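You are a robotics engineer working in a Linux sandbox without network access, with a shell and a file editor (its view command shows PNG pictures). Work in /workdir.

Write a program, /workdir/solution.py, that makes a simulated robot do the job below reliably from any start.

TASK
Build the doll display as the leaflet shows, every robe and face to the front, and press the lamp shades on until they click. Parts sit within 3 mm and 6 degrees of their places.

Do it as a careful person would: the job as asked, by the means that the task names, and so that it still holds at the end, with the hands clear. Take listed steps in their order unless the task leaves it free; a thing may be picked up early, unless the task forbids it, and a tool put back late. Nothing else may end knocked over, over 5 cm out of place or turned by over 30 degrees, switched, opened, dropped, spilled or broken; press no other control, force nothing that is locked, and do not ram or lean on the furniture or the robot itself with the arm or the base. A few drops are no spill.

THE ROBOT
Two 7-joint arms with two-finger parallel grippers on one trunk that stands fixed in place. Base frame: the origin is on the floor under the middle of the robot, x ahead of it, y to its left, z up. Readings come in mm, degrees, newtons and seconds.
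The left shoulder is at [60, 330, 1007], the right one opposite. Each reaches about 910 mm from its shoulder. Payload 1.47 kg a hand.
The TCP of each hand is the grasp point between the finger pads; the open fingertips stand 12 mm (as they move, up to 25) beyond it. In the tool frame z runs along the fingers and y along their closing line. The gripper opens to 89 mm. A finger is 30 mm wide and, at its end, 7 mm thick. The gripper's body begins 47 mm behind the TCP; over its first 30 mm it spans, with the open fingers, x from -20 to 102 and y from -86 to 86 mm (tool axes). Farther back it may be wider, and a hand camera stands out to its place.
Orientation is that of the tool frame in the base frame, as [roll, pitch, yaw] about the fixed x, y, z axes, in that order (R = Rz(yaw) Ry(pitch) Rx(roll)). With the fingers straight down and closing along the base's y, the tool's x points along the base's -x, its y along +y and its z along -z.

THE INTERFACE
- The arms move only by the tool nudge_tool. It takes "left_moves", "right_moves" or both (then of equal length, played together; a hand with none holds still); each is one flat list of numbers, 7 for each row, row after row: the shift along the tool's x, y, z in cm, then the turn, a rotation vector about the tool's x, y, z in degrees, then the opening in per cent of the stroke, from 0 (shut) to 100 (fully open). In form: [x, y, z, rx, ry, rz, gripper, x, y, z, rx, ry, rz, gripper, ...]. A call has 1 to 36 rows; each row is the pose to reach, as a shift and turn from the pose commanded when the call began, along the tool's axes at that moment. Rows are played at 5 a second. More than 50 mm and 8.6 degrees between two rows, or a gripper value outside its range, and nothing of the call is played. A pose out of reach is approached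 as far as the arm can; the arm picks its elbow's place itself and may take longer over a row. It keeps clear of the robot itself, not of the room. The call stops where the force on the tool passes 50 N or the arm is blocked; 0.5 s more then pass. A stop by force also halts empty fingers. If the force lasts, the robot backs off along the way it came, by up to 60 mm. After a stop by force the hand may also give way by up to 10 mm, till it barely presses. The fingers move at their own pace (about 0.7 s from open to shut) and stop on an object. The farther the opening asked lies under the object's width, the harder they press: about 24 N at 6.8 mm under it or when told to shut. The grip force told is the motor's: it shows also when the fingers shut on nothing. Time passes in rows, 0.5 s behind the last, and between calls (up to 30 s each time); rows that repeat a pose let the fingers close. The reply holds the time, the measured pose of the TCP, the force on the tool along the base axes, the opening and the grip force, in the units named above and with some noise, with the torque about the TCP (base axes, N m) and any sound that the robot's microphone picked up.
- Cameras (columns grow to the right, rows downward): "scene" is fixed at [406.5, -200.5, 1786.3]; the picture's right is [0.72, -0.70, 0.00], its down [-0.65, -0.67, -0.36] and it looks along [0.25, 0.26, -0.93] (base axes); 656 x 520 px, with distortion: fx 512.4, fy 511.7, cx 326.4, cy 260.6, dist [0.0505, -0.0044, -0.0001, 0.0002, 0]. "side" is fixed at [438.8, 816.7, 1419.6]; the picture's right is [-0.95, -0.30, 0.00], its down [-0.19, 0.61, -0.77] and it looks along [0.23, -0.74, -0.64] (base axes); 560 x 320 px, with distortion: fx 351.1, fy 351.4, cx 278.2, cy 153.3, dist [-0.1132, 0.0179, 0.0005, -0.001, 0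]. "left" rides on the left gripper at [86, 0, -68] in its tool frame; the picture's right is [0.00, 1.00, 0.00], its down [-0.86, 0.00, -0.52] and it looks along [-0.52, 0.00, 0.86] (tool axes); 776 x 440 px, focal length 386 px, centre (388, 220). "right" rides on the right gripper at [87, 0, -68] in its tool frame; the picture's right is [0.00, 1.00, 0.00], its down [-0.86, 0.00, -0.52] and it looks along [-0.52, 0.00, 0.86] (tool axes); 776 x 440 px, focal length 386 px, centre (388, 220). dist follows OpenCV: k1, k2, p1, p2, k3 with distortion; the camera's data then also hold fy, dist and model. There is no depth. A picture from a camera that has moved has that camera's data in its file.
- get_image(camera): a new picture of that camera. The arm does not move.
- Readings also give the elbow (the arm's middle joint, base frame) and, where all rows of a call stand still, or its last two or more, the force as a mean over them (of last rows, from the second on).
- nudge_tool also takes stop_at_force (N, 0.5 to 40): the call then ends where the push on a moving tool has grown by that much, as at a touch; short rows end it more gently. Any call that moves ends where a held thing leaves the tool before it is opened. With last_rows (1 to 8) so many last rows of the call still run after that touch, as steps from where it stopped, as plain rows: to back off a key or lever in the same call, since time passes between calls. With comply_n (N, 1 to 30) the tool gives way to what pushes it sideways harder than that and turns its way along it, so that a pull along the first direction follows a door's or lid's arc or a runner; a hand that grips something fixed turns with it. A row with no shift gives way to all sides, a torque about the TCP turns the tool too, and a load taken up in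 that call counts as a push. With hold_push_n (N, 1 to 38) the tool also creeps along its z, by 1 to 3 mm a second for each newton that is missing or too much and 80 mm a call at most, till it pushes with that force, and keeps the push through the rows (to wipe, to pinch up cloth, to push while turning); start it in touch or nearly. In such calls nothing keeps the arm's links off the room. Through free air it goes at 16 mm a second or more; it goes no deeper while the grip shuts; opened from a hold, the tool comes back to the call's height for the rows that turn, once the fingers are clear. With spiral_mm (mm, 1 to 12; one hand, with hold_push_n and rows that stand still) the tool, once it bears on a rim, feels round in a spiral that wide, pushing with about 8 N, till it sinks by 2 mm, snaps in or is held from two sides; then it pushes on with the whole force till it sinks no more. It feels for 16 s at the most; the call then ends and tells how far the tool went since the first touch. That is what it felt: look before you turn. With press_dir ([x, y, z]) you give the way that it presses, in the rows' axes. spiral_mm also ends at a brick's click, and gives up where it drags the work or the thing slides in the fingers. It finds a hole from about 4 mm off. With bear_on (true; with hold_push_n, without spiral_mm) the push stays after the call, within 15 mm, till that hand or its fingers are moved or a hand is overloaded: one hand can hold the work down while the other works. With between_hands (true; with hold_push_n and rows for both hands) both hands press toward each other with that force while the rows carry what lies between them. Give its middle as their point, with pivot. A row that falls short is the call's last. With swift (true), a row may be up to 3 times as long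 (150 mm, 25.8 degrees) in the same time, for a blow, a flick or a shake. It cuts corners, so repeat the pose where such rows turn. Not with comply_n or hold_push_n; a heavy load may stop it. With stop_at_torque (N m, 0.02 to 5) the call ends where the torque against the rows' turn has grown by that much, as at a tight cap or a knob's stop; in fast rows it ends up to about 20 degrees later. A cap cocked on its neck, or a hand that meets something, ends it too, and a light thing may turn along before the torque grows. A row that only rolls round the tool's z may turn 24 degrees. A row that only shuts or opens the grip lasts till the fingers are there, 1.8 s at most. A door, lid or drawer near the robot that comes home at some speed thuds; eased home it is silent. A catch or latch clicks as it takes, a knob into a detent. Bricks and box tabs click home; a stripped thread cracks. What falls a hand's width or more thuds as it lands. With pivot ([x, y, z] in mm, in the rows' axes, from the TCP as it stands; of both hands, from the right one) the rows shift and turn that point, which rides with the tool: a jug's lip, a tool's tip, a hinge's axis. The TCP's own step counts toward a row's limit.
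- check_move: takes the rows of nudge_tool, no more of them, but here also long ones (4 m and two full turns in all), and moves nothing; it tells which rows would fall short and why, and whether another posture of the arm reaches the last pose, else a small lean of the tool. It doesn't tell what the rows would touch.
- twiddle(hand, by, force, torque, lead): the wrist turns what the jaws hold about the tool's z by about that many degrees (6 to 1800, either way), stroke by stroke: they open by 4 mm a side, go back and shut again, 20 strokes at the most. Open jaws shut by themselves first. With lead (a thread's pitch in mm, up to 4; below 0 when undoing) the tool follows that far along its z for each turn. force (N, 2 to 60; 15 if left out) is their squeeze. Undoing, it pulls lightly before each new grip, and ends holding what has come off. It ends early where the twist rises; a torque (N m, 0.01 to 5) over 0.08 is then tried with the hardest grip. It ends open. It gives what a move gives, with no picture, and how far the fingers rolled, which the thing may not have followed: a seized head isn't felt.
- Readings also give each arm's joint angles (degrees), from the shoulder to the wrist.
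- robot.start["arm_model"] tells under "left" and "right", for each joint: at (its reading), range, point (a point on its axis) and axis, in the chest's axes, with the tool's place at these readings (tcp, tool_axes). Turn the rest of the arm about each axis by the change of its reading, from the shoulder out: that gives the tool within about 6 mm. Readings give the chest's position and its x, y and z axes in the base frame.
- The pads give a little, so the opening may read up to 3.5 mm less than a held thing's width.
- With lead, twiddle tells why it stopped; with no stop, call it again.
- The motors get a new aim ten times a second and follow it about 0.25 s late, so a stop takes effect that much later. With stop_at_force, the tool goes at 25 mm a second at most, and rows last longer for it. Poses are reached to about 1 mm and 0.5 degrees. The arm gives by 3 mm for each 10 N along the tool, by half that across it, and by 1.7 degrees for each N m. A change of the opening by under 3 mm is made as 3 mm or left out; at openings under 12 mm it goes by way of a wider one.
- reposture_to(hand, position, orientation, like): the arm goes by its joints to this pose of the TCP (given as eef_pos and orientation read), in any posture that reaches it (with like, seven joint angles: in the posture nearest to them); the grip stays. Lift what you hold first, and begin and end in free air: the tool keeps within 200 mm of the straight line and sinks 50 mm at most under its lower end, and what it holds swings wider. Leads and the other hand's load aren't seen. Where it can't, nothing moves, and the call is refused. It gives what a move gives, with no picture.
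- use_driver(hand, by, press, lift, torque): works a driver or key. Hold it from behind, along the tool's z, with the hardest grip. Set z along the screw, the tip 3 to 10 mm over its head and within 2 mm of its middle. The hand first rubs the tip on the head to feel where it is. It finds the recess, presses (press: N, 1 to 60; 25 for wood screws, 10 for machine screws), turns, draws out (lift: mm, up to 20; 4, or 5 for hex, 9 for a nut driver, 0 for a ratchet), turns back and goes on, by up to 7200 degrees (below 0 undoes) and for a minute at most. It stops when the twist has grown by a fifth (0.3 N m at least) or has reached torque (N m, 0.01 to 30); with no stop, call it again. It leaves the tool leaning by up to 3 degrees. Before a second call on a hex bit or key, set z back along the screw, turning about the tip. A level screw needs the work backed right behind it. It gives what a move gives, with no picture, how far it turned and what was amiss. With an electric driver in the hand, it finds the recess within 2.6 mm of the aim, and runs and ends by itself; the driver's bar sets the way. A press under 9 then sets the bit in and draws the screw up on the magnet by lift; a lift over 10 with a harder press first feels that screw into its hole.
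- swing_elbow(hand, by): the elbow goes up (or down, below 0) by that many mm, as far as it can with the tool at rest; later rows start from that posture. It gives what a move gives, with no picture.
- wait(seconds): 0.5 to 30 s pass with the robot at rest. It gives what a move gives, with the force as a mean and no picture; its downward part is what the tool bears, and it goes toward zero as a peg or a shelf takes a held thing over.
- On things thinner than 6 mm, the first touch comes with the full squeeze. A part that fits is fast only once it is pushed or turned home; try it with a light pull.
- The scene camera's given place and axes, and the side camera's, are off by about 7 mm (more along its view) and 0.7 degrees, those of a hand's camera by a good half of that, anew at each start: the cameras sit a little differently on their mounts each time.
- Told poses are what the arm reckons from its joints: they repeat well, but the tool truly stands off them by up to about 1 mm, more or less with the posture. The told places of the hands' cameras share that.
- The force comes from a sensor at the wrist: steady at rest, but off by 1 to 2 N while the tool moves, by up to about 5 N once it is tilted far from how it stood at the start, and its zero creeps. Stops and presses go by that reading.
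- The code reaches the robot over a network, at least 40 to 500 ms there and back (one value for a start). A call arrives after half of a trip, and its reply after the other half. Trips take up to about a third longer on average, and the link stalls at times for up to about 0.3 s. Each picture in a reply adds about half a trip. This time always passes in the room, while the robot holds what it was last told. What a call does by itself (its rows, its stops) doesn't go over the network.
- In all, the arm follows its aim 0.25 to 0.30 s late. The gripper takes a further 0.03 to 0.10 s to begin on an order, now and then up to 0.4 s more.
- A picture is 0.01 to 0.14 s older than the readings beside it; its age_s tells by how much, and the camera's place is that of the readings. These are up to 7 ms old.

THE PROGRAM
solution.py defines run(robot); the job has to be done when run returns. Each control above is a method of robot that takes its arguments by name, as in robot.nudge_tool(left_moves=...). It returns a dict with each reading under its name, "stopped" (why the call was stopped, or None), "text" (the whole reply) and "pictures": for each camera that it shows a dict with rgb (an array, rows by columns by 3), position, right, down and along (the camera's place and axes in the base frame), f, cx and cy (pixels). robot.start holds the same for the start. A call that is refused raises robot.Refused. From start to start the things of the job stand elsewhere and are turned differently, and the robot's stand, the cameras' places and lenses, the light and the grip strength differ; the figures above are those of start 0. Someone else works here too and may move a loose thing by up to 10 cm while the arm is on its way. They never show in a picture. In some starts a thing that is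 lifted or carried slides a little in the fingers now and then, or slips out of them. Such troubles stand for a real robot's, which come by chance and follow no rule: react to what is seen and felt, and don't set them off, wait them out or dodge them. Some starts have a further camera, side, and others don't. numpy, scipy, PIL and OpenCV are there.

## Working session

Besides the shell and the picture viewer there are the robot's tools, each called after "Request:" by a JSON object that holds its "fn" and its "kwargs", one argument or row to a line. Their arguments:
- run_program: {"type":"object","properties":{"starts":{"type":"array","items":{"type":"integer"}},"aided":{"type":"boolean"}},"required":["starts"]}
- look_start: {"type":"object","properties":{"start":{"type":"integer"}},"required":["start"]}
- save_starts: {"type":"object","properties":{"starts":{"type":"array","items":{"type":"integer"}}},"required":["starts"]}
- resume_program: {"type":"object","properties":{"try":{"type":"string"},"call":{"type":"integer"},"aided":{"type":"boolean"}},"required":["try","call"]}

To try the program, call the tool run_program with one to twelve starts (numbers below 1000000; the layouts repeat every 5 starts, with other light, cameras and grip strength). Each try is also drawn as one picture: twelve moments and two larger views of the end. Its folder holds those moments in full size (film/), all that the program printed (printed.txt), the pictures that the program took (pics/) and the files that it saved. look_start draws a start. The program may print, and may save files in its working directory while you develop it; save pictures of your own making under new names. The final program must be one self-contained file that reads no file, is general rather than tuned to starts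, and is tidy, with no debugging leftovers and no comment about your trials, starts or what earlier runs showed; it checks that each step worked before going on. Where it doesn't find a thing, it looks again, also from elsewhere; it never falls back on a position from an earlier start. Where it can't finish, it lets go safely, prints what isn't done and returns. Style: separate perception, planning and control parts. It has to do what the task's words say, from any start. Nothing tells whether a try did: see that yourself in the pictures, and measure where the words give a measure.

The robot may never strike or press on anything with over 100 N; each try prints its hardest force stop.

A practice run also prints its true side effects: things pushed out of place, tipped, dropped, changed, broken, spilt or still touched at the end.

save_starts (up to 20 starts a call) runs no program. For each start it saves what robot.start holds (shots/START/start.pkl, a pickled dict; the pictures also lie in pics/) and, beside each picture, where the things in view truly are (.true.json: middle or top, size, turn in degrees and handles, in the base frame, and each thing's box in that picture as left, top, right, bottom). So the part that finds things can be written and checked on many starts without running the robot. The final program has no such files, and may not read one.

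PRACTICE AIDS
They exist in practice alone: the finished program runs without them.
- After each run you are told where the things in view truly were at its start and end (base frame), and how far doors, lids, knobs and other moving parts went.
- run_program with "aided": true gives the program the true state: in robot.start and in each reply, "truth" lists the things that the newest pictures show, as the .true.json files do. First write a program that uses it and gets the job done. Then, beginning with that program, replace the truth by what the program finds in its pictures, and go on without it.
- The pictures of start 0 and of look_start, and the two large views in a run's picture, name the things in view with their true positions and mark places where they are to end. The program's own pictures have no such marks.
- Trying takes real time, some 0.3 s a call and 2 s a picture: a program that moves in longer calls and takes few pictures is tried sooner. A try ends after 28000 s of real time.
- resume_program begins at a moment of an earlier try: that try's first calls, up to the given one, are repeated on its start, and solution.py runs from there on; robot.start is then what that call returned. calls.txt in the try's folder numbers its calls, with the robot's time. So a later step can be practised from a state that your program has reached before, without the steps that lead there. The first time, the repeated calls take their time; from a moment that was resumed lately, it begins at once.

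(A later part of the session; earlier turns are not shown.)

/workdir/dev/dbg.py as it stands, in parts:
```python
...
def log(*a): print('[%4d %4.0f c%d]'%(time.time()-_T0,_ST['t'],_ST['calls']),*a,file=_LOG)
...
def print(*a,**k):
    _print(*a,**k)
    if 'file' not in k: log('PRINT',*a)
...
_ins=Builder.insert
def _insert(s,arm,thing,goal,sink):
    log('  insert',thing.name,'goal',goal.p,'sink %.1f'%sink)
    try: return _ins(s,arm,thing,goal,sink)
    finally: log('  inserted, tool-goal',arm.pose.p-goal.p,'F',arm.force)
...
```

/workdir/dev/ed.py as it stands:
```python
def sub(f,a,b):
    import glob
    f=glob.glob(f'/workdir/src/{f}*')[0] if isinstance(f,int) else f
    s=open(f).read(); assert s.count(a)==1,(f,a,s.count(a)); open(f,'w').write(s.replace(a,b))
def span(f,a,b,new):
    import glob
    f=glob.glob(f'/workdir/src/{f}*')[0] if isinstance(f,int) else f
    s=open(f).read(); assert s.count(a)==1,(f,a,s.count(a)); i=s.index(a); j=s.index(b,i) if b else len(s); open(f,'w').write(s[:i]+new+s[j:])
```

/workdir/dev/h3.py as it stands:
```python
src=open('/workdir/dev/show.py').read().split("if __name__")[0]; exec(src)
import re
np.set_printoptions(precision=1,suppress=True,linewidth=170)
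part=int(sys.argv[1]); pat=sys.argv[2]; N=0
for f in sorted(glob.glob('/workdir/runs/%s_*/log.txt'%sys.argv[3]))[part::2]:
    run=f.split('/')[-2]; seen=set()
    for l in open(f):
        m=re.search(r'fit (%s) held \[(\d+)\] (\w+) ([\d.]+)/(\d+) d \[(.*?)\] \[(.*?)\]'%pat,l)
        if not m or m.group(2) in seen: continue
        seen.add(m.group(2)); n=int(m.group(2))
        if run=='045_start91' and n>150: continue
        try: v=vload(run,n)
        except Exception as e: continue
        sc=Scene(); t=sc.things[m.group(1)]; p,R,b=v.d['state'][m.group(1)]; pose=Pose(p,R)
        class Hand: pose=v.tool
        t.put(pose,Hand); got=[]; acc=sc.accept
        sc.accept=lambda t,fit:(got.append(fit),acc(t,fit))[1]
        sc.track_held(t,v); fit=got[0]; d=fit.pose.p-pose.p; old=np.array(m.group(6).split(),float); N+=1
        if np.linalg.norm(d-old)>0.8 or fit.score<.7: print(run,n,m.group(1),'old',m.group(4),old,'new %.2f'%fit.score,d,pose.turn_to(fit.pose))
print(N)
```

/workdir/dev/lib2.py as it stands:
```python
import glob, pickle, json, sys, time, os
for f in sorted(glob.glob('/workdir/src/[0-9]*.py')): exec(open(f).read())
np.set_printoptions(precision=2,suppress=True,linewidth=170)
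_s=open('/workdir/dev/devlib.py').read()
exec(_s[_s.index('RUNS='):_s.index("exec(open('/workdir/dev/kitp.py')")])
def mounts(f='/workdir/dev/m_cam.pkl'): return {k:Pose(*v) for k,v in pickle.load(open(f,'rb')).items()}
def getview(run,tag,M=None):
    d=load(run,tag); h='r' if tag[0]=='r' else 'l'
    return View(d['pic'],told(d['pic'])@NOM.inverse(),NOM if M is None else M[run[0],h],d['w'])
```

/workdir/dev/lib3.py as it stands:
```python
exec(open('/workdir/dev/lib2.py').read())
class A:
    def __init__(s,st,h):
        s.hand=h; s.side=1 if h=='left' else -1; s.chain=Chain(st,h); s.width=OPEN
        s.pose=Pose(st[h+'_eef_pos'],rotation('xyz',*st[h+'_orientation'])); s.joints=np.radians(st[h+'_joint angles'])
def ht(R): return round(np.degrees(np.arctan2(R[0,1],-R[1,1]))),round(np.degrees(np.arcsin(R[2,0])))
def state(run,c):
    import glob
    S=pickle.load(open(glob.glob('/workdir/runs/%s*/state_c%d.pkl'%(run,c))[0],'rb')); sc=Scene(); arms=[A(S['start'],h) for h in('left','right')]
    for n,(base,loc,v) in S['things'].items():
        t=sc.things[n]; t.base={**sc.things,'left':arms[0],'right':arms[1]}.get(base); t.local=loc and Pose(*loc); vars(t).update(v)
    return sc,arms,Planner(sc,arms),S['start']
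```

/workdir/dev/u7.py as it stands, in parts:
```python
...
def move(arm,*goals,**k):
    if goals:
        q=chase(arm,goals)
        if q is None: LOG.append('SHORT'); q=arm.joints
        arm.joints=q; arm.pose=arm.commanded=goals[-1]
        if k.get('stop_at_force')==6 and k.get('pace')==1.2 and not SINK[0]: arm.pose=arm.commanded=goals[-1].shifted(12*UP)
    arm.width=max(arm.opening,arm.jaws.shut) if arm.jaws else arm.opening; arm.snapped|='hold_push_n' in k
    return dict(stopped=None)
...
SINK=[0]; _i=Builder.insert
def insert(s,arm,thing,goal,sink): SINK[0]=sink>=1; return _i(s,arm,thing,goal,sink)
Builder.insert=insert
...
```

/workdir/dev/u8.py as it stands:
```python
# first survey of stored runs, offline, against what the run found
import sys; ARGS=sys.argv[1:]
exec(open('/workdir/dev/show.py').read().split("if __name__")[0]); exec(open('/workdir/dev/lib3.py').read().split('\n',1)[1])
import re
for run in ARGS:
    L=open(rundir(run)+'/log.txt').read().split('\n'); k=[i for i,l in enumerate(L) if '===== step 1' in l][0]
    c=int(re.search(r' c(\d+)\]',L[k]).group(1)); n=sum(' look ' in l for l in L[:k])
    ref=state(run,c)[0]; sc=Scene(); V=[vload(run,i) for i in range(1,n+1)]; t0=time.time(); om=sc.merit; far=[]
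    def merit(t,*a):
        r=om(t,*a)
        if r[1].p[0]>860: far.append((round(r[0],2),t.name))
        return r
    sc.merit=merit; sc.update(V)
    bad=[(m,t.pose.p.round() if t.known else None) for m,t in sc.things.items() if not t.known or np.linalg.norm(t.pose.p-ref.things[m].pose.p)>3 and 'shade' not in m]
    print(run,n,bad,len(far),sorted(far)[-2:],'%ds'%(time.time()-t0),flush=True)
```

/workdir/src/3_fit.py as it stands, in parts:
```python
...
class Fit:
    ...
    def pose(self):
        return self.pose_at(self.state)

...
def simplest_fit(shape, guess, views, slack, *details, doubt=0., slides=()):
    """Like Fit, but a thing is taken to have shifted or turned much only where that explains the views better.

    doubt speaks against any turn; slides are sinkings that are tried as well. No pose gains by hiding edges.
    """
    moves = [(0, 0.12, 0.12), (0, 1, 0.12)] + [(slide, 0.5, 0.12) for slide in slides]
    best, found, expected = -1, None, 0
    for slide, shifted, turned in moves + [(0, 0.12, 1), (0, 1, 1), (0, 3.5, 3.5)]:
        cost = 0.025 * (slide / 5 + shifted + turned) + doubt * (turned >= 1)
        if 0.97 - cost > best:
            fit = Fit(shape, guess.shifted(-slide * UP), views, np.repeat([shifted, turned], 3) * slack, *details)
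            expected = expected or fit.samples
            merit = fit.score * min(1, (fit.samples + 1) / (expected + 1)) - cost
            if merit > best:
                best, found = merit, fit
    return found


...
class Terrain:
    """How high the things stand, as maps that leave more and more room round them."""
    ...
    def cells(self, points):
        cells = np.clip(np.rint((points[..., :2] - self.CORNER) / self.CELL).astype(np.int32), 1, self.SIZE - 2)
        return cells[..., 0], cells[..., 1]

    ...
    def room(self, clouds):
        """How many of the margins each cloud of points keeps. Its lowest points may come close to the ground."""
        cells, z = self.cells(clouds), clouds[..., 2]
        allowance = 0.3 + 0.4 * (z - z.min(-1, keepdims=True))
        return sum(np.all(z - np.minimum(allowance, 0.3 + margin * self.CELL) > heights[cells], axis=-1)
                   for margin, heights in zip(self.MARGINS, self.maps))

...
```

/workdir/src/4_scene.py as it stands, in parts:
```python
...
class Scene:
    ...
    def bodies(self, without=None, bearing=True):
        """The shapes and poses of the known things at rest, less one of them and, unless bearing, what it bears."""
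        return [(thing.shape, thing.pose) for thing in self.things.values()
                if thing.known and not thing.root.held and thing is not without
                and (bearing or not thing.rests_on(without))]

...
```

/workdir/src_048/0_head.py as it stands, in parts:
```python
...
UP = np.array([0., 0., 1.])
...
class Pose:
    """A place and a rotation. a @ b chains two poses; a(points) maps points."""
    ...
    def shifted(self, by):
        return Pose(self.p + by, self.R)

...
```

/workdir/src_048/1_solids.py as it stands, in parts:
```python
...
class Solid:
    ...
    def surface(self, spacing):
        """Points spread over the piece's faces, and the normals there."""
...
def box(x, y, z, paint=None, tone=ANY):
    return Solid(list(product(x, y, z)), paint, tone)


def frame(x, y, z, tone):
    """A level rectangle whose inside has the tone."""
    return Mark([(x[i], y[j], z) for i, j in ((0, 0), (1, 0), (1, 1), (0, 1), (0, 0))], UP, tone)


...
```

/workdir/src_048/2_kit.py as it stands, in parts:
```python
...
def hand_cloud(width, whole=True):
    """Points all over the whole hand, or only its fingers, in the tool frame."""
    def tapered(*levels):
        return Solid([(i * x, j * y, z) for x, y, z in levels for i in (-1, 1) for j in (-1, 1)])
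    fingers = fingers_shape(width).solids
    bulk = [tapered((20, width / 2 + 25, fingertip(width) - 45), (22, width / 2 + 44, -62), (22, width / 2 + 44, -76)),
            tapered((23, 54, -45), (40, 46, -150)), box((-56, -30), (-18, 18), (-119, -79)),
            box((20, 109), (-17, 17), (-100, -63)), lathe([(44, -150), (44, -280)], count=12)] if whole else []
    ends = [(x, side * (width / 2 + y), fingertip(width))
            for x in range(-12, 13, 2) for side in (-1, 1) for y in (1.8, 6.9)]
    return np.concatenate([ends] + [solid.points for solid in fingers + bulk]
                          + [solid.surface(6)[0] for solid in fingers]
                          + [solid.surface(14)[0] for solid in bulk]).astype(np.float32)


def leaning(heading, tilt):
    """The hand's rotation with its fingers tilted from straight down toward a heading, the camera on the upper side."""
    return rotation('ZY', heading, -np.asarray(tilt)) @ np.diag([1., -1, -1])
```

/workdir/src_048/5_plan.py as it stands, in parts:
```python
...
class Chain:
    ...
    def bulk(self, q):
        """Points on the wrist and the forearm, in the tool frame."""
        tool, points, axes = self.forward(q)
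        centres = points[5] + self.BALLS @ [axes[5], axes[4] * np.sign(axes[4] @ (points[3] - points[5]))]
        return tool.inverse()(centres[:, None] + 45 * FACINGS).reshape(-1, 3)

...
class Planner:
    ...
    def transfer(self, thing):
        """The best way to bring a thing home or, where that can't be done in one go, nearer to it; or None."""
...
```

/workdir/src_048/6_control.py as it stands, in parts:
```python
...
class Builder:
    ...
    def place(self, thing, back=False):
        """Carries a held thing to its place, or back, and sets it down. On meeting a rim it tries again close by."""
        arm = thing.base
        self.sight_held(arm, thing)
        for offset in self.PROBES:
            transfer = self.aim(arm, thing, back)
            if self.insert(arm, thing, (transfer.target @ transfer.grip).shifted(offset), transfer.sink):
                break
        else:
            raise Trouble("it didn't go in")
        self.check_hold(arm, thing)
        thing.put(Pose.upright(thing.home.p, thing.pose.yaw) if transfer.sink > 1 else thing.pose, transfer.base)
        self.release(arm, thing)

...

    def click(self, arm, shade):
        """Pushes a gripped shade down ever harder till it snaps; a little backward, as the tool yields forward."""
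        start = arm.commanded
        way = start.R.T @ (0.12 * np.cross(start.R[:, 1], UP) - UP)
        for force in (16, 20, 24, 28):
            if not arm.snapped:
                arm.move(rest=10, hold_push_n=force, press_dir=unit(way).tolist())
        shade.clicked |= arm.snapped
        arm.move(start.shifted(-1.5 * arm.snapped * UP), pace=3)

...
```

```bash
cd /workdir; cat > /tmp/t10.py <<'E'
import sys; sys.path.insert(0,'/workdir/dev')
from ed import *
sub(3,"        cost = 0.025 * (slide / 5 + shifted + turned) + doubt * (turned >= 1)","        cost = 0.025 * (shifted + turned) + doubt * (turned >= 1) + 0.11 * (slide > 0)")
span(6,"    def insert(","    def click(",'''    def insert(self, arm, thing, goal, transfer):
        """Lowers a held thing till it bears or may sink; tells whether it entered its seat, and rises again if not.

        One that goes much deeper than its seat has come down beside it.
        """
        entry = thing.kind.entry - transfer.sink
        arm.move(Pose((*goal.p[:2], arm.commanded.p[2]), goal.R), goal.shifted((entry + 4) * UP), pace=3)
        arm.move(goal.shifted(-12 * UP) if transfer.sink < 1 else goal, pace=1.2, stop_at_force=6)
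        height = arm.pose.p[2] - goal.p[2]
        if height < max(2, entry - min(4, thing.kind.entry / 2)) and (height > -5 or transfer.base is None):
            return True
        arm.move(arm.pose.shifted((8 + max(0, entry - height)) * UP), pace=4)
        return False

''')
sub(6,"(transfer.target @ transfer.grip).shifted(offset), transfer.sink):","(transfer.target @ transfer.grip).shifted(offset), transfer):")
sub('/workdir/dev/dbg.py',"def _insert(s,arm,thing,goal,sink):\n    log('  insert',thing.name,'goal',goal.p,'sink %.1f'%sink)\n    try: return _ins(s,arm,thing,goal,sink)","def _insert(s,arm,thing,goal,tr):\n    log('  insert',thing.name,'goal',goal.p,'sink %.1f'%tr.sink)\n    try: return _ins(s,arm,thing,goal,tr)")
E
python3 /tmp/t10.py; grep -n "insert" dev/u7.py | head; export OMP_NUM_THREADS=1; time (python3 dev/h3.py 0 '\w+ leaf' '0[34][1-9]' & python3 dev/h3.py 1 '\w+ leaf' '0[34][1-9]'; wait) | grep -v "045_start9[14]"; awk '/===== blue body 1/,/===== purple body 1/' runs/048_start107/log.txt | cut -c1-200 | grep -v "fit .*\] OK\|look" | head -40
```

```text
33:SINK=[0]; _i=Builder.insert
34:def insert(s,arm,thing,goal,sink): SINK[0]=sink>=1; return _i(s,arm,thing,goal,sink)
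35:Builder.insert=insert
032_start37 81 right leaf old 0.84 [0.2 0.1 0.1] new 0.67 [0.2 0.1 0.1] [ 0.  -0.1  0. ]
032_start39 69 right leaf old 0.94 [1.  0.  1.9] new 0.89 [ 0.1 -0.6  0.1] [-0.1 -0.   0. ]
036_start46 84 right leaf old 0.88 [ 0.1 -0.6 -0.6] new 0.87 [ 0.  -0.2 -1.5] [-0.  -0.1 -0. ]
036_start52 69 right leaf old 0.94 [0.6 0.3 2.3] new 0.94 [-0.1  0.2  1.8] [ 0.4 -0.   0. ]
038_start62 246 right leaf old 0.96 [-0.5 -0.1 -0. ] new 0.97 [-0.2 -0.  -1.3] [-0.  0.  0.]
043_start89 29 right leaf old 0.90 [ 6.   4.2 10.6] new 0.77 [-0.  -0.   0.2] [ 0.  -0.2  0.1]
043_start89 30 right leaf old 0.84 [ -9.7 -14.4   0.2] new 0.54 [ 0.6  0.  -0. ] [-0.  -0.1 -0. ]
043_start89 39 right leaf old 0.84 [ 0.  -0.   0.1] new 0.81 [-0.2 -0.1  1.1] [-0.   0.1  0. ]
045_start96 71 right leaf old 0.93 [ 0.5  0.8 -4.7] new 0.82 [  0.4  -0.  -10.4] [ 0.  -0.1 -0.2]
045_start96 86 middle leaf old 0.93 [-3.2  1.2 -0.7] new 0.92 [ 0.2  0.  -1.1] [-0.  -0.1  0. ]
045_start96 87 middle leaf old 0.92 [-4.9  0.4 -0.7] new 0.78 [ 1.1  0.1 -0. ] [ 0.  -0.1 -0. ]
045_start96 89 middle leaf old 0.92 [-3.9 -1.2 -1.1] new 0.87 [-0.  -0.  -0.1] [-0.  0.  0.]
047_start98 109 left leaf old 0.91 [-1.7  0.3 -0.4] new 0.89 [-0.  -0.4 -4. ] [ 0.  0. -0.]
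048_start106 70 right leaf old 0.92 [-0.3 -0.9  1.4] new 0.90 [-0.3 -0.   0.2] [ 0. -0.  0.]
048_start106 84 middle leaf old 0.91 [-0.  -0.6  0.5] new 0.90 [ 0.1 -0.1 -0.6] [ 0.  -0.  -0.1]
357
032_start42 69 right leaf old 0.94 [0.1 0.8 0.2] new 0.96 [-0.   0.8 -0.8] [ 0.3 -0.   0. ]
032_start42 70 right leaf old 0.88 [-0.  -0.1 -0.3] new 0.89 [-0.1 -0.4 -2.2] [-0.  -0.1 -0. ]
036_start51 70 right leaf old 0.92 [-0.1 -0.5 -0.3] new 0.92 [-0.1 -0.1 -1.2] [-0. -0.  0.]
043_start87 28 left leaf old 0.69 [-0.2  0.1  0. ] new 0.69 [-0.2  0.1 -0. ] [ 0.   0.1 -0.1]
045_start93 83 middle leaf old 0.99 [-1.5 -0.5 -0.1] new 0.89 [-0.  -0.1  0.2] [-0.2  0.   0. ]
045_start93 92 middle leaf old 0.94 [-0. -0. -0.] new 0.96 [-0.9  0.  -0. ] [-0.  0. -0.]
047_start101 73 right leaf old 0.85 [ 0.5 -2.   6.9] new 0.82 [ 0.6  0.  -0.1] [-0.  0. -0.]
047_start99 95 right leaf old 0.92 [-0.2  0.6  0.8] new 0.90 [-0.1  0.   0. ] [ 0.  -0.  -0.1]
048_start105 90 right leaf old 0.95 [-15.2  -5.   -0.1] new 0.84 [0.1 0.1 0. ] [ 0.  -0.1  0. ]
470
[ 289  125 c76] ===== blue body 1
[ 289  125 c76]   plan blue body right (31,40) (17,40) step [761.8 105.6 800. ] -1.4 grip [-3.2 -1.  28.6] [180. -40.  18.] 
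[ 298  136 c83]   fit blue body  [19] FAIL 0.13/28 d [-0.1 -0.1  0. ] [ 0.  0. -0.] at [ 815.4 -134.9  740. ] [   0.     0.  -115.5] 
[ 298  136 c83]   fit blue body  [19] FAIL 0.13/28 d [-0.1 -0.1  0. ] [ 0.  0. -0.] at [ 815.4 -134.9  740. ] [   0.     0.  -115.5] 
[ 298  136 c83] PRINT blue body: the blue body isn't where it was
[ 299  138 c84]    fingers 67 w67.6 [ 449.8  400.3 1079.9] F [ 0.2 -0.2 -0.3]
[ 300  139 c85]    nudge l 2 {'stop_at_force': 8} [ 449.8  400.3 1079.9] F [ 0.3 -0.3 -0.2]  w67.6 
[ 301  140 c86]    fingers 61 w60.9 [ 813.  -136.5  822.3] F [-1.8  0.3 -0.6]
[ 303  143 c87]    nudge r 11 {'stop_at_force': 8} [ 812.9 -136.3  870.2] F [-1.4  0.2 -0.7]  w60.9 
[ 399  225 c161]   find blue body True [ 817.9 -200.   740. ] [0. 0. 7.]
[ 407  225 c161] ===== blue body 2
[ 407  225 c161]   plan blue body right (7,45) (-1,45) step [761.3 105.7 800. ] -1.3 grip [-4.8  0.  28.3] [180. -45.   0.] 
[ 429  265 c169]    nudge r 11 {'stop_at_force': 3} [ 814.4 -200.5  776.3] F [-1.7  0.4 -0.3]  w60.9 stopped in row 11 (right hand): FORCE; the commanded pose now lies on the row's line, as far along 
[ 429  265 c169] PRINT blue body: the fingers met something
[ 430  266 c170]    fingers 88.8 w88.4 [ 449.9  400.1 1079.9] F [ 0.2 -0.7 -0.1]
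[ 431  267 c171]    nudge l 2 {'stop_at_force': 8} [ 449.9  400.1 1079.8] F [ 0.3 -0.7 -0.1]  w88.4 
[ 433  268 c172]    fingers 61 w60.9 [ 814.4 -200.5  776.3] F [-1.8  0.4 -0.5]
[ 435  272 c173]    nudge r 14 {'stop_at_force': 8} [ 814.5 -200.2  836.1] F [-1.7  0.4 -1. ]  w60.9 
[ 489  328 c221] ===== blue body 3
[ 489  328 c221]   plan blue body right (34,35) (26,35) step [761.5 105.4 800. ] -1.3 grip [-1.6 -0.8 28.8] [180. -35.  27.] 
[ 505  352 c232]    fingers 0 w50.8 [ 816.9 -201.4  768.8] F [-1.4 -0.5 -0.8]
[ 507  355 c233]   lifted [-1.2 -0.3 -1.5]
[ 518  363 c241]   insert blue body goal [760.2 104.6 828.7] sink 0.0
[ 524  369 c243]    nudge r 24 {'stop_at_force': 6} [760.5 104.7 828.7] F [-1.3 -0.1 -0.1]  w50.8 stopped in row 19 (right hand): FORCE; the commanded pose now lies on the row's line, as far along as 
[ 524  369 c243]   inserted, tool-goal [0.3 0.1 0. ] F [-1.3 -0.1 -0.1]
[ 524  371 c244]    fingers 61 w61.5 [760.5 104.7 828.7] F [-1.2 -0.1 -0.8]
[ 526  373 c246]   PLACED blue body seated True turn -0.1
[ 526  373 c246] ===== purple body 1
real	0m30.894s
user	0m53.256s
sys	0m0.752s
```

```bash
cd /workdir; sed -i 's/def insert(s,arm,thing,goal,sink): SINK\[0\]=sink>=1; return _i(s,arm,thing,goal,sink)/def insert(s,arm,thing,goal,tr): SINK[0]=tr.sink>=1; return _i(s,arm,thing,goal,tr)/' dev/u7.py; grep -B6 -A1 "fingers met" runs/04[5-8]*/log.txt | cut -c6-260; sed -n 166,171p runs/048_start107/calls.txt | cut -c1-700
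```

```text
046_start96/log.txt-[ 596  776 c537]   fit pink tree  [3, 2, 1, 4] OK 0.85/279 d [-0.  0.  0.] [-0. -0. -0.] at [596.3 386.3 740. ] [ -0.  -0. -18.] 
046_start96/log.txt-[ 596  776 c537] ===== middle leaf 1
046_start96/log.txt-[ 596  776 c537]   plan middle leaf right (3,75) (2,62) dais [797.7  51.4 754. ] 2.3 grip [ -0.    0.  152.8] [180. -55.   0.] 
046_start96/log.txt-[ 615  802 c544]   look 17 r [759.4  49.3 942.6] (2,75) w88.9 ag96
046_start96/log.txt-[ 615  802 c544]   fit middle leaf  [17] OK 1.00/272 d [ 0.1 -0.   0. ] [0.  0.2 0.3] at [810.6  51.9 760.3] [ -0.1 -19.3   2.8] 
046_start96/log.txt-[ 619  805 c546]    nudge r 8 {'stop_at_force': 3} [760.5  50.5 910.3] F [-0.1  0.   0.6]  w88.9 stopped in row 8 (right hand): FORCE; the commanded pose now lies on the row's line, as far along as the tool got
046_start96/log.txt:[ 619  805 c546] PRINT middle leaf: the fingers met something
046_start96/log.txt-[ 622  806 c547]    fingers 88.8 w88.9 [ 449.7  400.1 1080. ] F [ 0.1 -0.1 -0.2]

046_start96/log.txt-[ 741  906 c621]   find middle leaf True [810.7  51.9 760.5] [  0.1 -19.8   2.2]
046_start96/log.txt-[ 741  906 c621] ===== middle leaf 2
046_start96/log.txt-[ 742  906 c621]   plan middle leaf left (2,85) (2,71) dais [797.6  51.4 754. ] 2.4 grip [ -1.7   0.  152.6] [180. -65.   0.] 
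046_start96/log.txt-[ 755  923 c627]   look 34 l [757.4  49.1 942.1] (2,85) w88.9 ag89
046_start96/log.txt-[ 755  923 c627]   fit middle leaf  [34] OK 1.00/60 d [-0. -0. -0.] [-0.   0.   0.2] at [810.7  51.9 760.5] [  0.  -19.7   2.5] 
046_start96/log.txt-[ 758  927 c629]    nudge l 8 {'stop_at_force': 3} [758.3  50.  909.6] F [-0.4 -0.3 -0.3]  w88.9 stopped in row 8 (left hand): FORCE; the commanded pose now lies on the row's line, as far along as the tool got
046_start96/log.txt:[ 758  927 c629] PRINT middle leaf: the fingers met something
046_start96/log.txt-[ 761  928 c630]    fingers 88.8 w88.9 [758.3  50.  909.6] F [-0.3 -0.1 -0.2]

046_start96/log.txt-[ 879 1023 c704]   find middle leaf True [810.8  51.9 760.6] [  0.1 -19.8   2.2]
046_start96/log.txt-[ 879 1023 c704] ===== middle leaf 3
046_start96/log.txt-[ 879 1023 c704]   plan middle leaf right (2,75) (2,62) dais [797.5  51.2 754. ] 2.4 grip [ -0.    0.  152.8] [180. -55.   0.] 
046_start96/log.txt-[ 895 1044 c711]   look 51 r [759.1  49.8 942.2] (2,75) w88.9 ag97
046_start96/log.txt-[ 895 1044 c711]   fit middle leaf  [51] OK 1.00/273 d [ 0.1  0.1 -0. ] [-0.1  0.3  0.3] at [810.9  52.  760.5] [ -0.1 -19.5   2.6] 
046_start96/log.txt-[ 901 1047 c713]    nudge r 8 {'stop_at_force': 3} [760.5  50.4 910. ] F [-0.1  0.2  0.6]  w88.9 stopped in row 8 (right hand): FORCE; the commanded pose now lies on the row's line, as far along as the tool got
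046_start96/log.txt:[ 901 1047 c713] PRINT middle leaf: the fingers met something
046_start96/log.txt-[ 901 1047 c713] PRINT ENOUGH

047_start98/log.txt-[ 388  260 c174]   fit pink tree  [24, 22, 23, 25] OK 0.81/257 d [0.  0.2 0. ] [-0.  0. -0.] at [568.5 422.8 740. ] [-0.   0.  19.1] 
047_start98/log.txt-[ 388  260 c174] ===== blue body 2
047_start98/log.txt-[ 388  260 c174]   plan blue body right (55,45) (61,45) step [753.4  99.6 800. ] -2.4 grip [-2.2 -4.3 28.3] [180. -45.  63.] 
047_start98/log.txt-[ 400  291 c177]   look 38 r [842.1 -83.1 822. ] (55,45) w60.9 ag56
047_start98/log.txt-[ 400  291 c177]   fit blue body  [38] OK 0.94/209 d [-0.1  0.5 -0. ] [-0.  -0.   0.4] at [844.5 -79.1 740. ] [-0.  -0.  -7.5] 
047_start98/log.txt-[ 402  295 c179]    nudge r 11 {'stop_at_force': 3} [841.5 -83.2 779.9] F [-0.4  0.4  1. ]  w60.9 stopped in row 10 (right hand): FORCE; the commanded pose now lies on the row's line, as far along as the tool got
047_start98/log.txt:[ 402  295 c179] PRINT blue body: the fingers met something
047_start98/log.txt-[ 403  296 c180]    fingers 88.8 w88.5 [ 450.1  399.8 1080.2] F [ 0.  -0.1 -0.2]

048_start107/log.txt-[ 407  225 c161]   fit pink tree  [20, 22, 21, 23] OK 0.86/255 d [-0.1  0.3  0.1] [-0.  -0.  -0.1] at [563.9 451.5 740.1] [ -0.   -0.  -28.1] 
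048_start107/log.txt-[ 407  225 c161] ===== blue body 2
048_start107/log.txt-[ 407  225 c161]   plan blue body right (7,45) (-1,45) step [761.3 105.7 800. ] -1.3 grip [-4.8  0.  28.3] [180. -45.   0.] 
048_start107/log.txt-[ 425  260 c167]   look 36 r [ 813.2 -200.3  821.9] (7,45) w60.9 ag77
048_start107/log.txt-[ 425  260 c167]   fit blue body  [36] OK 0.89/192 d [ 0.3 -0.2 -0. ] [ 0.  0. -0.] at [ 818.2 -200.2  740. ] [0.  0.  6.9] 
048_start107/log.txt-[ 429  265 c169]    nudge r 11 {'stop_at_force': 3} [ 814.4 -200.5  776.3] F [-1.7  0.4 -0.3]  w60.9 stopped in row 11 (right hand): FORCE; the commanded pose now lies on the row's line, as far along as the tool got
048_start107/log.txt:[ 429  265 c169] PRINT blue body: the fingers met something
048_start107/log.txt-[ 430  266 c170]    fingers 88.8 w88.4 [ 449.9  400.1 1079.9] F [ 0.2 -0.7 -0.1]
166 260.0 s nudge_tool
167 260.2 s get_image
168 261.9 s nudge_tool
169 264.7 s nudge_tool
170 265.9 s nudge_tool
171 267.0 s nudge_tool
```

```bash
cd /workdir; cat > /tmp/c1.py <<'E'
exec(open('/workdir/dev/lib3.py').read())
print(len(hand_cloud(61)),len(hand_cloud(61,False)))
sc,arms,pl,st=state('048_start107',161)
t=sc.things['blue body']; T=Terrain(sc.bodies(t,bearing=False))
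for n in ('hatted head','crowned head','left bare head','middle bare head','right bare head'): print(n,sc.things[n].pose.p,sc.things[n].pose.yaw,sc.things[n].top)
tr=pl.transfer(t); tool=t.pose@tr.grip; print(tool.p,ht(tool.R),T.room(tool(hand_cloud(61))))
b=box((-56, -30), (-18, 18), (-119, -79)); print(T.room(tool(np.r_[hand_cloud(61),b.surface(2)[0]])))
E
python3 /tmp/c1.py
```

```text
1633 826
hatted head [ 696.33 -219.98  748.4 ] -2.8653576226661555 810.8
crowned head [ 694.86 -164.    748.4 ] 11.677296046675554 798.3
left bare head [ 746.1  -134.65  748.4 ] 18.072434824984906 795.0935588133465
middle bare head [ 747.58 -190.63  748.4 ] 3.4376678603151776 795.0935588133465
right bare head [ 749.05 -246.61  748.4 ] -12.415802871686084 795.0935588133465
[ 813.15 -200.59  768.27] (7, 45) 1
0
```

```bash
cd /workdir; cat > /tmp/t11.py <<'E'
import sys; sys.path.insert(0,'/workdir/dev')
from ed import *
sub(2,'''    return np.concatenate([ends] + [solid.points for solid in fingers + bulk]
                          + [solid.surface(6)[0] for solid in fingers]
                          + [solid.surface(14)[0] for solid in bulk]).astype(np.float32)
''','''    skin = [solid.surface(6)[0] for solid in fingers] + [solid.surface(14)[0] for solid in bulk]
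    for solid in bulk[:3]:
        points, normals = solid.surface(4.5)
        skin.append(points[(normals[:, 0] < -0.5) | (normals[:, 2] > 0.5) & (points[:, 0] < 0)])
    return np.concatenate([ends] + [solid.points for solid in fingers + bulk] + skin).astype(np.float32)
''')
sub(2,'''"""Points all over the whole hand, or only its fingers, in the tool frame."""''','''"""Points all over the whole hand, or only its fingers, in the tool frame. They lie denser on its underside."""''')
E
python3 /tmp/t11.py; python3 /tmp/c1.py; cat >> /tmp/c1.py <<'E'
sc,arms,pl,st=state('047_start98',174)
t=sc.things['blue body']; T=Terrain(sc.bodies(t,bearing=False))
t0=time.time(); tr=pl.transfer(t); tool=t.pose@tr.grip; print(tool.p,ht(tool.R),T.room(tool(hand_cloud(61))),time.time()-t0)
tool=Pose((841.5,-83.2,779.9),leaning(55,45)); c=hand_cloud(61); w=tool(c)
for k,m in enumerate(T.maps):
    g=w[:,2]-m[T.cells(w)]; print(k,g.min(),c[g.argmin()],w[g.argmin()])
E
python3 /tmp/c1.py | tail -6
```

```text
2850 826
hatted head [ 696.33 -219.98  748.4 ] -2.8653576226661555 810.8
crowned head [ 694.86 -164.    748.4 ] 11.677296046675554 798.3
left bare head [ 746.1  -134.65  748.4 ] 18.072434824984906 795.0935588133465
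middle bare head [ 747.58 -190.63  748.4 ] 3.4376678603151776 795.0935588133465
right bare head [ 749.05 -246.61  748.4 ] -12.415802871686084 795.0935588133465
[ 814.6  -200.41  768.62] (7, 40) 2
2
[841.12 -84.65 767.79] (55, 50) 2 0.12132573127746582
0 -13.752461956161255 [-20.25 -57.71 -28.95] [774.27 -78.6  786.05]
1 -13.752461956161255 [-20.25 -57.71 -28.95] [774.27 -78.6  786.05]
2 -13.752461956161255 [-20.25 -57.71 -28.95] [774.27 -78.6  786.05]
3 -16.95405660327333 [-20.   -55.5  -24.17] [778.12 -76.95 782.85]
4 -23.318018308301816 [-19.   -54.5  -14.17] [783.4  -71.15 776.48]
```

```bash
cd /workdir && awk 'length>120' src/*.py | head; wc -l src/*.py; cat dev/mk.sh; ls runs | tail -15
```

```text
    83 src/0_head.py
   147 src/1_solids.py
   267 src/2_kit.py
   461 src/3_fit.py
   274 src/4_scene.py
   371 src/5_plan.py
   490 src/6_control.py
  2093 total
#!/bin/bash
# mk.sh [extra python lines] -> dev build ; mk.sh final -> clean build
cd /workdir; python3 - "$@" <<'P'
import sys,glob
s='\n\n\n'.join(open(f).read().strip('\n') for f in sorted(glob.glob('src/[0-9]*.py')))+'\n'
if sys.argv[1:]!=['final']: s+=open('dev/dbg.py').read()+'\n'.join(sys.argv[1:])+'\n'
compile(s,'solution.py','exec'); open('solution.py','w').write(s); print(len(s.split('\n')),'lines')
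P
045_start95
045_start96
046_start96
047_start100
047_start101
047_start95
047_start97
047_start98
047_start99
048_start102
048_start103
048_start104
048_start105
048_start106
048_start107
```

```bash
cd /workdir && export OMP_NUM_THREADS=1 && (time timeout 550 python3 dev/u7.py 53 1 1.1 2>&1 | tail -15)
```

```text
53 dais [711  65  -1] ["pink body[ 834 -245   28] x1 ['swing']"] 21s
real	0m21.745s
user	0m19.955s
sys	0m1.494s
```

```bash
cd /workdir && export OMP_NUM_THREADS=1 && (timeout 280 python3 dev/u8.py 047_start97 2>&1 | tail -15) & (cd /workdir && export OMP_NUM_THREADS=1 && for s in 61 62 63; do timeout 90 python3 dev/u7.py $s 1 1.1 2>&1 | tail -3; done); wait; cd /workdir; dev/mk.sh "LIMIT=6"; cp -r src src_049
```

```text
61 dais [723  67   2] [] 21s
62 dais [730  66   3] ["right leaf[712 318   9] x1 ['swing']"] 21s
047_start97 12 [] 0 [] 57s
63 dais [728  73  -3] ["pink tree[596 455 -28] x1 ['swing']"] 23s
2269 lines
```

Request:
{"fn": "run_program", "kwargs": {
  "starts": [108,109,110,111,112,113]
}}

```text
start 108: the program ran to its end; ended at 1182 s after 737 calls; force stops 0; side effects: none; picture: runs/049_start108/film.png
truly, at the start (base frame, mm): black dais middle [726.0, 58.0, 755.0], turned -92.0 degrees; red step middle [590.0, 74.0, 765.0], turned -90.0 degrees; gold screen leaf middle [755.0, 364.0, 823.0], turned -13.0 degrees; gold screen leaf middle [745.0, 320.0, 823.0], turned -13.0 degrees; gold screen leaf middle [734.0, 268.0, 823.0], turned -13.0 degrees; blue doll body middle [837.0, -155.0, 763.0], turned -102.0 degrees; tall-hatted doll head middle [699.0, -238.0, 779.0], turned -97.0 degrees; purple doll body middle [595.0, -248.0, 763.0], turned -92.0 degrees; crowned doll head middle [699.0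, -182.0, 773.0], turned -79.0 degrees; pink doll body middle [833.0, -251.0, 760.0], turned -71.0 degrees; bare doll head middle [751.0, -266.0, 771.0], turned -106.0 degrees; yellow doll body middle [564.0, -107.0, 760.0], turned -111.0 degrees; bare doll head middle [751.0, -154.0, 771.0], turned -70.0 degrees; green doll body middle [602.0, -359.0, 760.0], turned -91.0 degrees; bare doll head middle [751.0, -210.0, 771.0], turned -88.0 degrees; black lamp stem middle [548.0, 341.0, 785.0], turned -83.0 degrees
truly, at the end (base frame, mm): black dais middle [726.0, 59.0, 755.0], turned -92.0 degrees; red step middle [752.0, 58.0, 785.0], turned -92.0 degrees; gold screen leaf middle [797.0, 145.0, 823.0], turned -92.0 degrees; gold screen leaf middle [793.0, 55.0, 823.0], turned -92.0 degrees; gold screen leaf middle [789.0, -35.0, 823.0], turned -92.0 degrees; blue doll body middle [754.0, 100.0, 823.0], turned -91.0 degrees; tall-hatted doll head middle [754.0, 100.0, 863.0], turned -94.0 degrees; purple doll body middle [750.0, 16.0, 823.0], turned -92.0 degrees; crowned doll head middle [750.0, 17.0, 856.0], turned -93.0 degrees; pink doll body middle [682.0, 121.0, 780.0], turned -92.0 degrees; bare doll head middle [678.0, 1.0, 807.0], turned -92.0 degrees; yellow doll body middle [680.0, 61.0, 780.0], turned -92.0 degrees; bare doll head middle [682.0, 120.0, 807.0], turned -93.0 degrees; green doll body middle [677.0, 1.0, 780.0], turned -92.0 degrees; bare doll head middle [680.0, 61.0, 807.0], turned -92.0 degrees; black lamp stem middle [757.0, 168.0, 823.0], turned -70.0 degrees
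yellow body: stopped in row 5 (right hand): the held thing left the tool; the commanded pose is now the measured one

start 109: the program ran to its end; ended at 1076 s after 629 calls; force stops 0; side effects: none; picture: runs/049_start109/film.png
truly, at the start (base frame, mm): black dais middle [732.0, 63.0, 755.0], turned -85.0 degrees; red step middle [565.0, 52.0, 765.0], turned -95.0 degrees; gold screen leaf middle [723.0, 369.0, 823.0], turned 1.0 degrees; gold screen leaf middle [724.0, 324.0, 823.0], turned 1.0 degrees; gold screen leaf middle [726.0, 271.0, 823.0], turned 1.0 degrees; blue doll body middle [831.0, -150.0, 763.0], turned -84.0 degrees; tall-hatted doll head middle [694.0, -220.0, 779.0], turned -96.0 degrees; purple doll body middle [601.0, -228.0, 763.0], turned -98.0 degrees; crowned doll head middle [694.0, -164.0, 773.0], turned -78.0 degrees; pink doll body middle [817.0, -225.0, 760.0], turned -68.0 degrees; bare doll head middle [747.0, -248.0, 771.0], turned -105.0 degrees; yellow doll body middle [606.0, -137.0, 760.0], turned -102.0 degrees; bare doll head middle [746.0, -136.0, 771.0], turned -69.0 degrees; green doll body middle [634.0, -334.0, 760.0], turned -74.0 degrees; bare doll head middle [746.0, -192.0, 771.0], turned -87.0 degrees; black lamp stem middle [608.0, 360.0, 785.0], turned -98.0 degrees
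truly, at the end (base frame, mm): black dais middle [732.0, 63.0, 755.0], turned -85.0 degrees; red step middle [759.0, 66.0, 785.0], turned 95.0 degrees; gold screen leaf middle [792.0, 158.0, 823.0], turned -85.0 degrees; gold screen leaf middle [800.0, 69.0, 823.0], turned 95.0 degrees; gold screen leaf middle [808.0, -21.0, 823.0], turned 95.0 degrees; blue doll body middle [755.0, 107.0, 823.0], turned -85.0 degrees; tall-hatted doll head middle [756.0, 108.0, 863.0], turned -85.0 degrees; purple doll body middle [762.0, 24.0, 823.0], turned -84.0 degrees; crowned doll head middle [763.0, 24.0, 856.0], turned -85.0 degrees; pink doll body middle [681.0, 119.0, 780.0], turned -85.0 degrees; bare doll head middle [692.0, 0.0, 807.0], turned -85.0 degrees; yellow doll body middle [687.0, 59.0, 780.0], turned -85.0 degrees; bare doll head middle [681.0, 119.0, 807.0], turned -85.0 degrees; green doll body middle [692.0, 0.0, 780.0], turned -84.0 degrees; bare doll head middle [687.0, 59.0, 807.0], turned -85.0 degrees; black lamp stem middle [769.0, -44.0, 823.0], turned -75.0 degrees

start 110: the program ran to its end; ended at 1015 s after 703 calls; force stops 0; side effects: none; picture: runs/049_start110/film.png
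truly, at the start (base frame, mm): black dais middle [715.0, 64.0, 755.0], turned -92.0 degrees; red step middle [560.0, 69.0, 765.0], turned -80.0 degrees; gold screen leaf middle [724.0, 365.0, 823.0], turned -2.0 degrees; gold screen leaf middle [723.0, 320.0, 823.0], turned -2.0 degrees; gold screen leaf middle [722.0, 267.0, 823.0], turned -2.0 degrees; blue doll body middle [823.0, -136.0, 763.0], turned -93.0 degrees; tall-hatted doll head middle [694.0, -215.0, 779.0], turned -94.0 degrees; purple doll body middle [571.0, -243.0, 763.0], turned -109.0 degrees; crowned doll head middle [690.0, -159.0, 773.0], turned -76.0 degrees; pink doll body middle [827.0, -226.0, 760.0], turned -59.0 degrees; bare doll head middle [747.0, -240.0, 771.0], turned -103.0 degrees; yellow doll body middle [557.0, -154.0, 760.0], turned -117.0 degrees; bare doll head middle [741.0, -128.0, 771.0], turned -67.0 degrees; green doll body middle [551.0, -315.0, 760.0], turned -94.0 degrees; bare doll head middle [744.0, -184.0, 771.0], turned -85.0 degrees; black lamp stem middle [594.0, 355.0, 785.0], turned -90.0 degrees
truly, at the end (base frame, mm): black dais middle [715.0, 64.0, 755.0], turned -92.0 degrees; red step middle [741.0, 63.0, 785.0], turned -92.0 degrees; gold screen leaf middle [786.0, 152.0, 823.0], turned -92.0 degrees; gold screen leaf middle [783.0, 62.0, 823.0], turned -92.0 degrees; gold screen leaf middle [779.0, -28.0, 823.0], turned 88.0 degrees; blue doll body middle [743.0, 106.0, 823.0], turned -92.0 degrees; tall-hatted doll head middle [743.0, 106.0, 863.0], turned -93.0 degrees; purple doll body middle [740.0, 22.0, 823.0], turned -91.0 degrees; crowned doll head middle [739.0, 22.0, 856.0], turned -92.0 degrees; pink doll body middle [671.0, 126.0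, 780.0], turned -92.0 degrees; bare doll head middle [667.0, 6.0, 807.0], turned -93.0 degrees; yellow doll body middle [669.0, 66.0, 780.0], turned -92.0 degrees; bare doll head middle [671.0, 126.0, 807.0], turned -92.0 degrees; green doll body middle [667.0, 6.0, 780.0], turned -92.0 degrees; bare doll head middle [669.0, 66.0, 807.0], turned -89.0 degrees; black lamp stem middle [746.0, 174.0, 823.0], turned -75.0 degrees

start 111: the program ran to its end; ended at 1494 s after 795 calls; force stops 0; side effects: none; picture: runs/049_start111/film.png
truly, at the start (base frame, mm): black dais middle [729.0, 48.0, 755.0], turned -88.0 degrees; red step middle [563.0, 41.0, 765.0], turned -97.0 degrees; gold screen leaf middle [702.0, 354.0, 823.0], turned 4.0 degrees; gold screen leaf middle [705.0, 309.0, 823.0], turned 4.0 degrees; gold screen leaf middle [709.0, 256.0, 823.0], turned 4.0 degrees; blue doll body middle [822.0, -155.0, 763.0], turned -72.0 degrees; tall-hatted doll head middle [694.0, -243.0, 779.0], turned -94.0 degrees; purple doll body middle [614.0, -245.0, 763.0], turned -119.0 degrees; crowned doll head middle [691.0, -187.0, 773.0], turned -76.0 degrees; pink doll body middle [814.0, -265.0, 760.0], turned -77.0 degrees; bare doll head middle [748.0, -268.0, 771.0], turned -103.0 degrees; yellow doll body middle [558.0, -162.0, 760.0], turned -117.0 degrees; bare doll head middle [741.0, -156.0, 771.0], turned -67.0 degrees; green doll body middle [624.0, -327.0, 760.0], turned -97.0 degrees; bare doll head middle [745.0, -212.0, 771.0], turned -85.0 degrees; black lamp stem middle [568.0, 281.0, 785.0], turned -109.0 degrees
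truly, at the end (base frame, mm): black dais middle [729.0, 48.0, 755.0], turned -88.0 degrees; red step middle [755.0, 50.0, 785.0], turned 92.0 degrees; gold screen leaf middle [793.0, 142.0, 823.0], turned 92.0 degrees; gold screen leaf middle [797.0, 51.0, 823.0], turned 92.0 degrees; gold screen leaf middle [800.0, -39.0, 823.0], turned 92.0 degrees; blue doll body middle [754.0, 92.0, 823.0], turned -85.0 degrees; tall-hatted doll head middle [754.0, 92.0, 863.0], turned -88.0 degrees; purple doll body middle [757.0, 8.0, 823.0], turned -87.0 degrees; crowned doll head middle [757.0, 9.0, 856.0], turned -88.0 degrees; pink doll body middle [680.0, 107.0, 780.0], turned -87.0 degrees; bare doll head middle [685.0, -13.0, 807.0], turned -87.0 degrees; yellow doll body middle [683.0, 47.0, 780.0], turned -87.0 degrees; bare doll head middle [681.0, 107.0, 807.0], turned -85.0 degrees; green doll body middle [685.0, -13.0, 780.0], turned -87.0 degrees; bare doll head middle [682.0, 47.0, 807.0], turned -87.0 degrees; black lamp stem middle [760.0, -60.0, 823.0], turned -78.0 degrees
blue body: stopped in row 5 (right hand): the held thing left the tool; the commanded pose is now the measured one

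start 112: the program ran to its end; ended at 1008 s after 611 calls; force stops 0; side effects: none; picture: runs/049_start112/film.png
truly, at the start (base frame, mm): black dais middle [735.0, 65.0, 755.0], turned -91.0 degrees; red step middle [598.0, 92.0, 765.0], turned -91.0 degrees; gold screen leaf middle [724.0, 360.0, 823.0], turned -1.0 degrees; gold screen leaf middle [723.0, 315.0, 823.0], turned -1.0 degrees; gold screen leaf middle [723.0, 262.0, 823.0], turned -1.0 degrees; blue doll body middle [816.0, -135.0, 763.0], turned -77.0 degrees; tall-hatted doll head middle [697.0, -220.0, 779.0], turned -95.0 degrees; purple doll body middle [555.0, -256.0, 763.0], turned -88.0 degrees; crowned doll head middle [695.0, -164.0, 773.0], turned -77.0 degrees; pink doll body middle [812.0, -273.0, 760.0], turned -70.0 degrees; bare doll head middle [750.0, -247.0, 771.0], turned -104.0 degrees; yellow doll body middle [560.0, -112.0, 760.0], turned -123.0 degrees; bare doll head middle [747.0, -135.0, 771.0], turned -68.0 degrees; green doll body middle [634.0, -318.0, 760.0], turned -95.0 degrees; bare doll head middle [748.0, -191.0, 771.0], turned -86.0 degrees; black lamp stem middle [538.0, 328.0, 785.0], turned -81.0 degrees
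truly, at the end (base frame, mm): black dais middle [735.0, 65.0, 755.0], turned -91.0 degrees; red step middle [761.0, 65.0, 785.0], turned -91.0 degrees; gold screen leaf middle [805.0, 154.0, 823.0], turned -91.0 degrees; gold screen leaf middle [803.0, 64.0, 823.0], turned -91.0 degrees; gold screen leaf middle [800.0, -27.0, 823.0], turned 89.0 degrees; blue doll body middle [762.0, 107.0, 823.0], turned -91.0 degrees; tall-hatted doll head middle [762.0, 107.0, 863.0], turned -93.0 degrees; purple doll body middle [760.0, 23.0, 823.0], turned -91.0 degrees; crowned doll head middle [760.0, 23.0, 856.0], turned -91.0 degrees; pink doll body middle [690.0, 126.0, 780.0], turned -91.0 degrees; bare doll head middle [687.0, 6.0, 807.0], turned -91.0 degrees; yellow doll body middle [688.0, 66.0, 780.0], turned -90.0 degrees; bare doll head middle [690.0, 127.0, 807.0], turned -90.0 degrees; green doll body middle [687.0, 6.0, 780.0], turned -91.0 degrees; bare doll head middle [689.0, 66.0, 807.0], turned -90.0 degrees; black lamp stem middle [759.0, -45.0, 823.0], turned -56.0 degrees

start 113: the program ran to its end; ended at 2680 s after 1442 calls; force stops 0; side effects: doll shade1 is still touched; picture: runs/049_start113/film.png
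truly, at the start (base frame, mm): black dais middle [726.0, 59.0, 755.0], turned -92.0 degrees; red step middle [590.0, 74.0, 765.0], turned -90.0 degrees; gold screen leaf middle [755.0, 364.0, 823.0], turned -13.0 degrees; gold screen leaf middle [745.0, 320.0, 823.0], turned -13.0 degrees; gold screen leaf middle [734.0, 269.0, 823.0], turned -13.0 degrees; blue doll body middle [837.0, -155.0, 763.0], turned -102.0 degrees; tall-hatted doll head middle [699.0, -238.0, 779.0], turned -97.0 degrees; purple doll body middle [595.0, -248.0, 763.0], turned -92.0 degrees; crowned doll head middle [699.0, -182.0, 773.0], turned -79.0 degrees; pink doll body middle [833.0, -251.0, 760.0], turned -71.0 degrees; bare doll head middle [751.0, -266.0, 771.0], turned -106.0 degrees; yellow doll body middle [564.0, -107.0, 760.0], turned -111.0 degrees; bare doll head middle [751.0, -154.0, 771.0], turned -70.0 degrees; green doll body middle [602.0, -359.0, 760.0], turned -91.0 degrees; bare doll head middle [751.0, -210.0, 771.0], turned -88.0 degrees; black lamp stem middle [548.0, 341.0, 785.0], turned -83.0 degrees
truly, at the end (base frame, mm): black dais middle [726.0, 59.0, 755.0], turned -92.0 degrees; red step middle [752.0, 58.0, 785.0], turned -93.0 degrees; gold screen leaf middle [797.0, 146.0, 823.0], turned -92.0 degrees; gold screen leaf middle [790.0, -34.0, 823.0], turned -92.0 degrees; gold screen leaf middle [793.0, 56.0, 823.0], turned -92.0 degrees; blue doll body middle [754.0, 100.0, 823.0], turned -92.0 degrees; tall-hatted doll head middle [754.0, 100.0, 863.0], turned -94.0 degrees; purple doll body middle [750.0, 17.0, 823.0], turned -91.0 degrees; crowned doll head middle [750.0, 17.0, 856.0], turned -92.0 degrees; pink doll body middle [682.0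, 121.0, 780.0], turned -92.0 degrees; bare doll head middle [677.0, 1.0, 807.0], turned -91.0 degrees; yellow doll body middle [680.0, 61.0, 780.0], turned -92.0 degrees; bare doll head middle [682.0, 121.0, 807.0], turned -91.0 degrees; green doll body middle [677.0, 1.0, 780.0], turned -93.0 degrees; bare doll head middle [680.0, 60.0, 807.0], turned -92.0 degrees; black lamp stem middle [720.0, 182.0, 844.0], turned -60.0 degrees
step: no grip suits it
left leaf: the fingers met something
left shade: the left stem isn't where it was
left stem: the left stem isn't where it was
left shade: the left stem isn't where it was
left stem: the left stem isn't where it was
left shade: the left stem isn't where it was
ENOUGH
```

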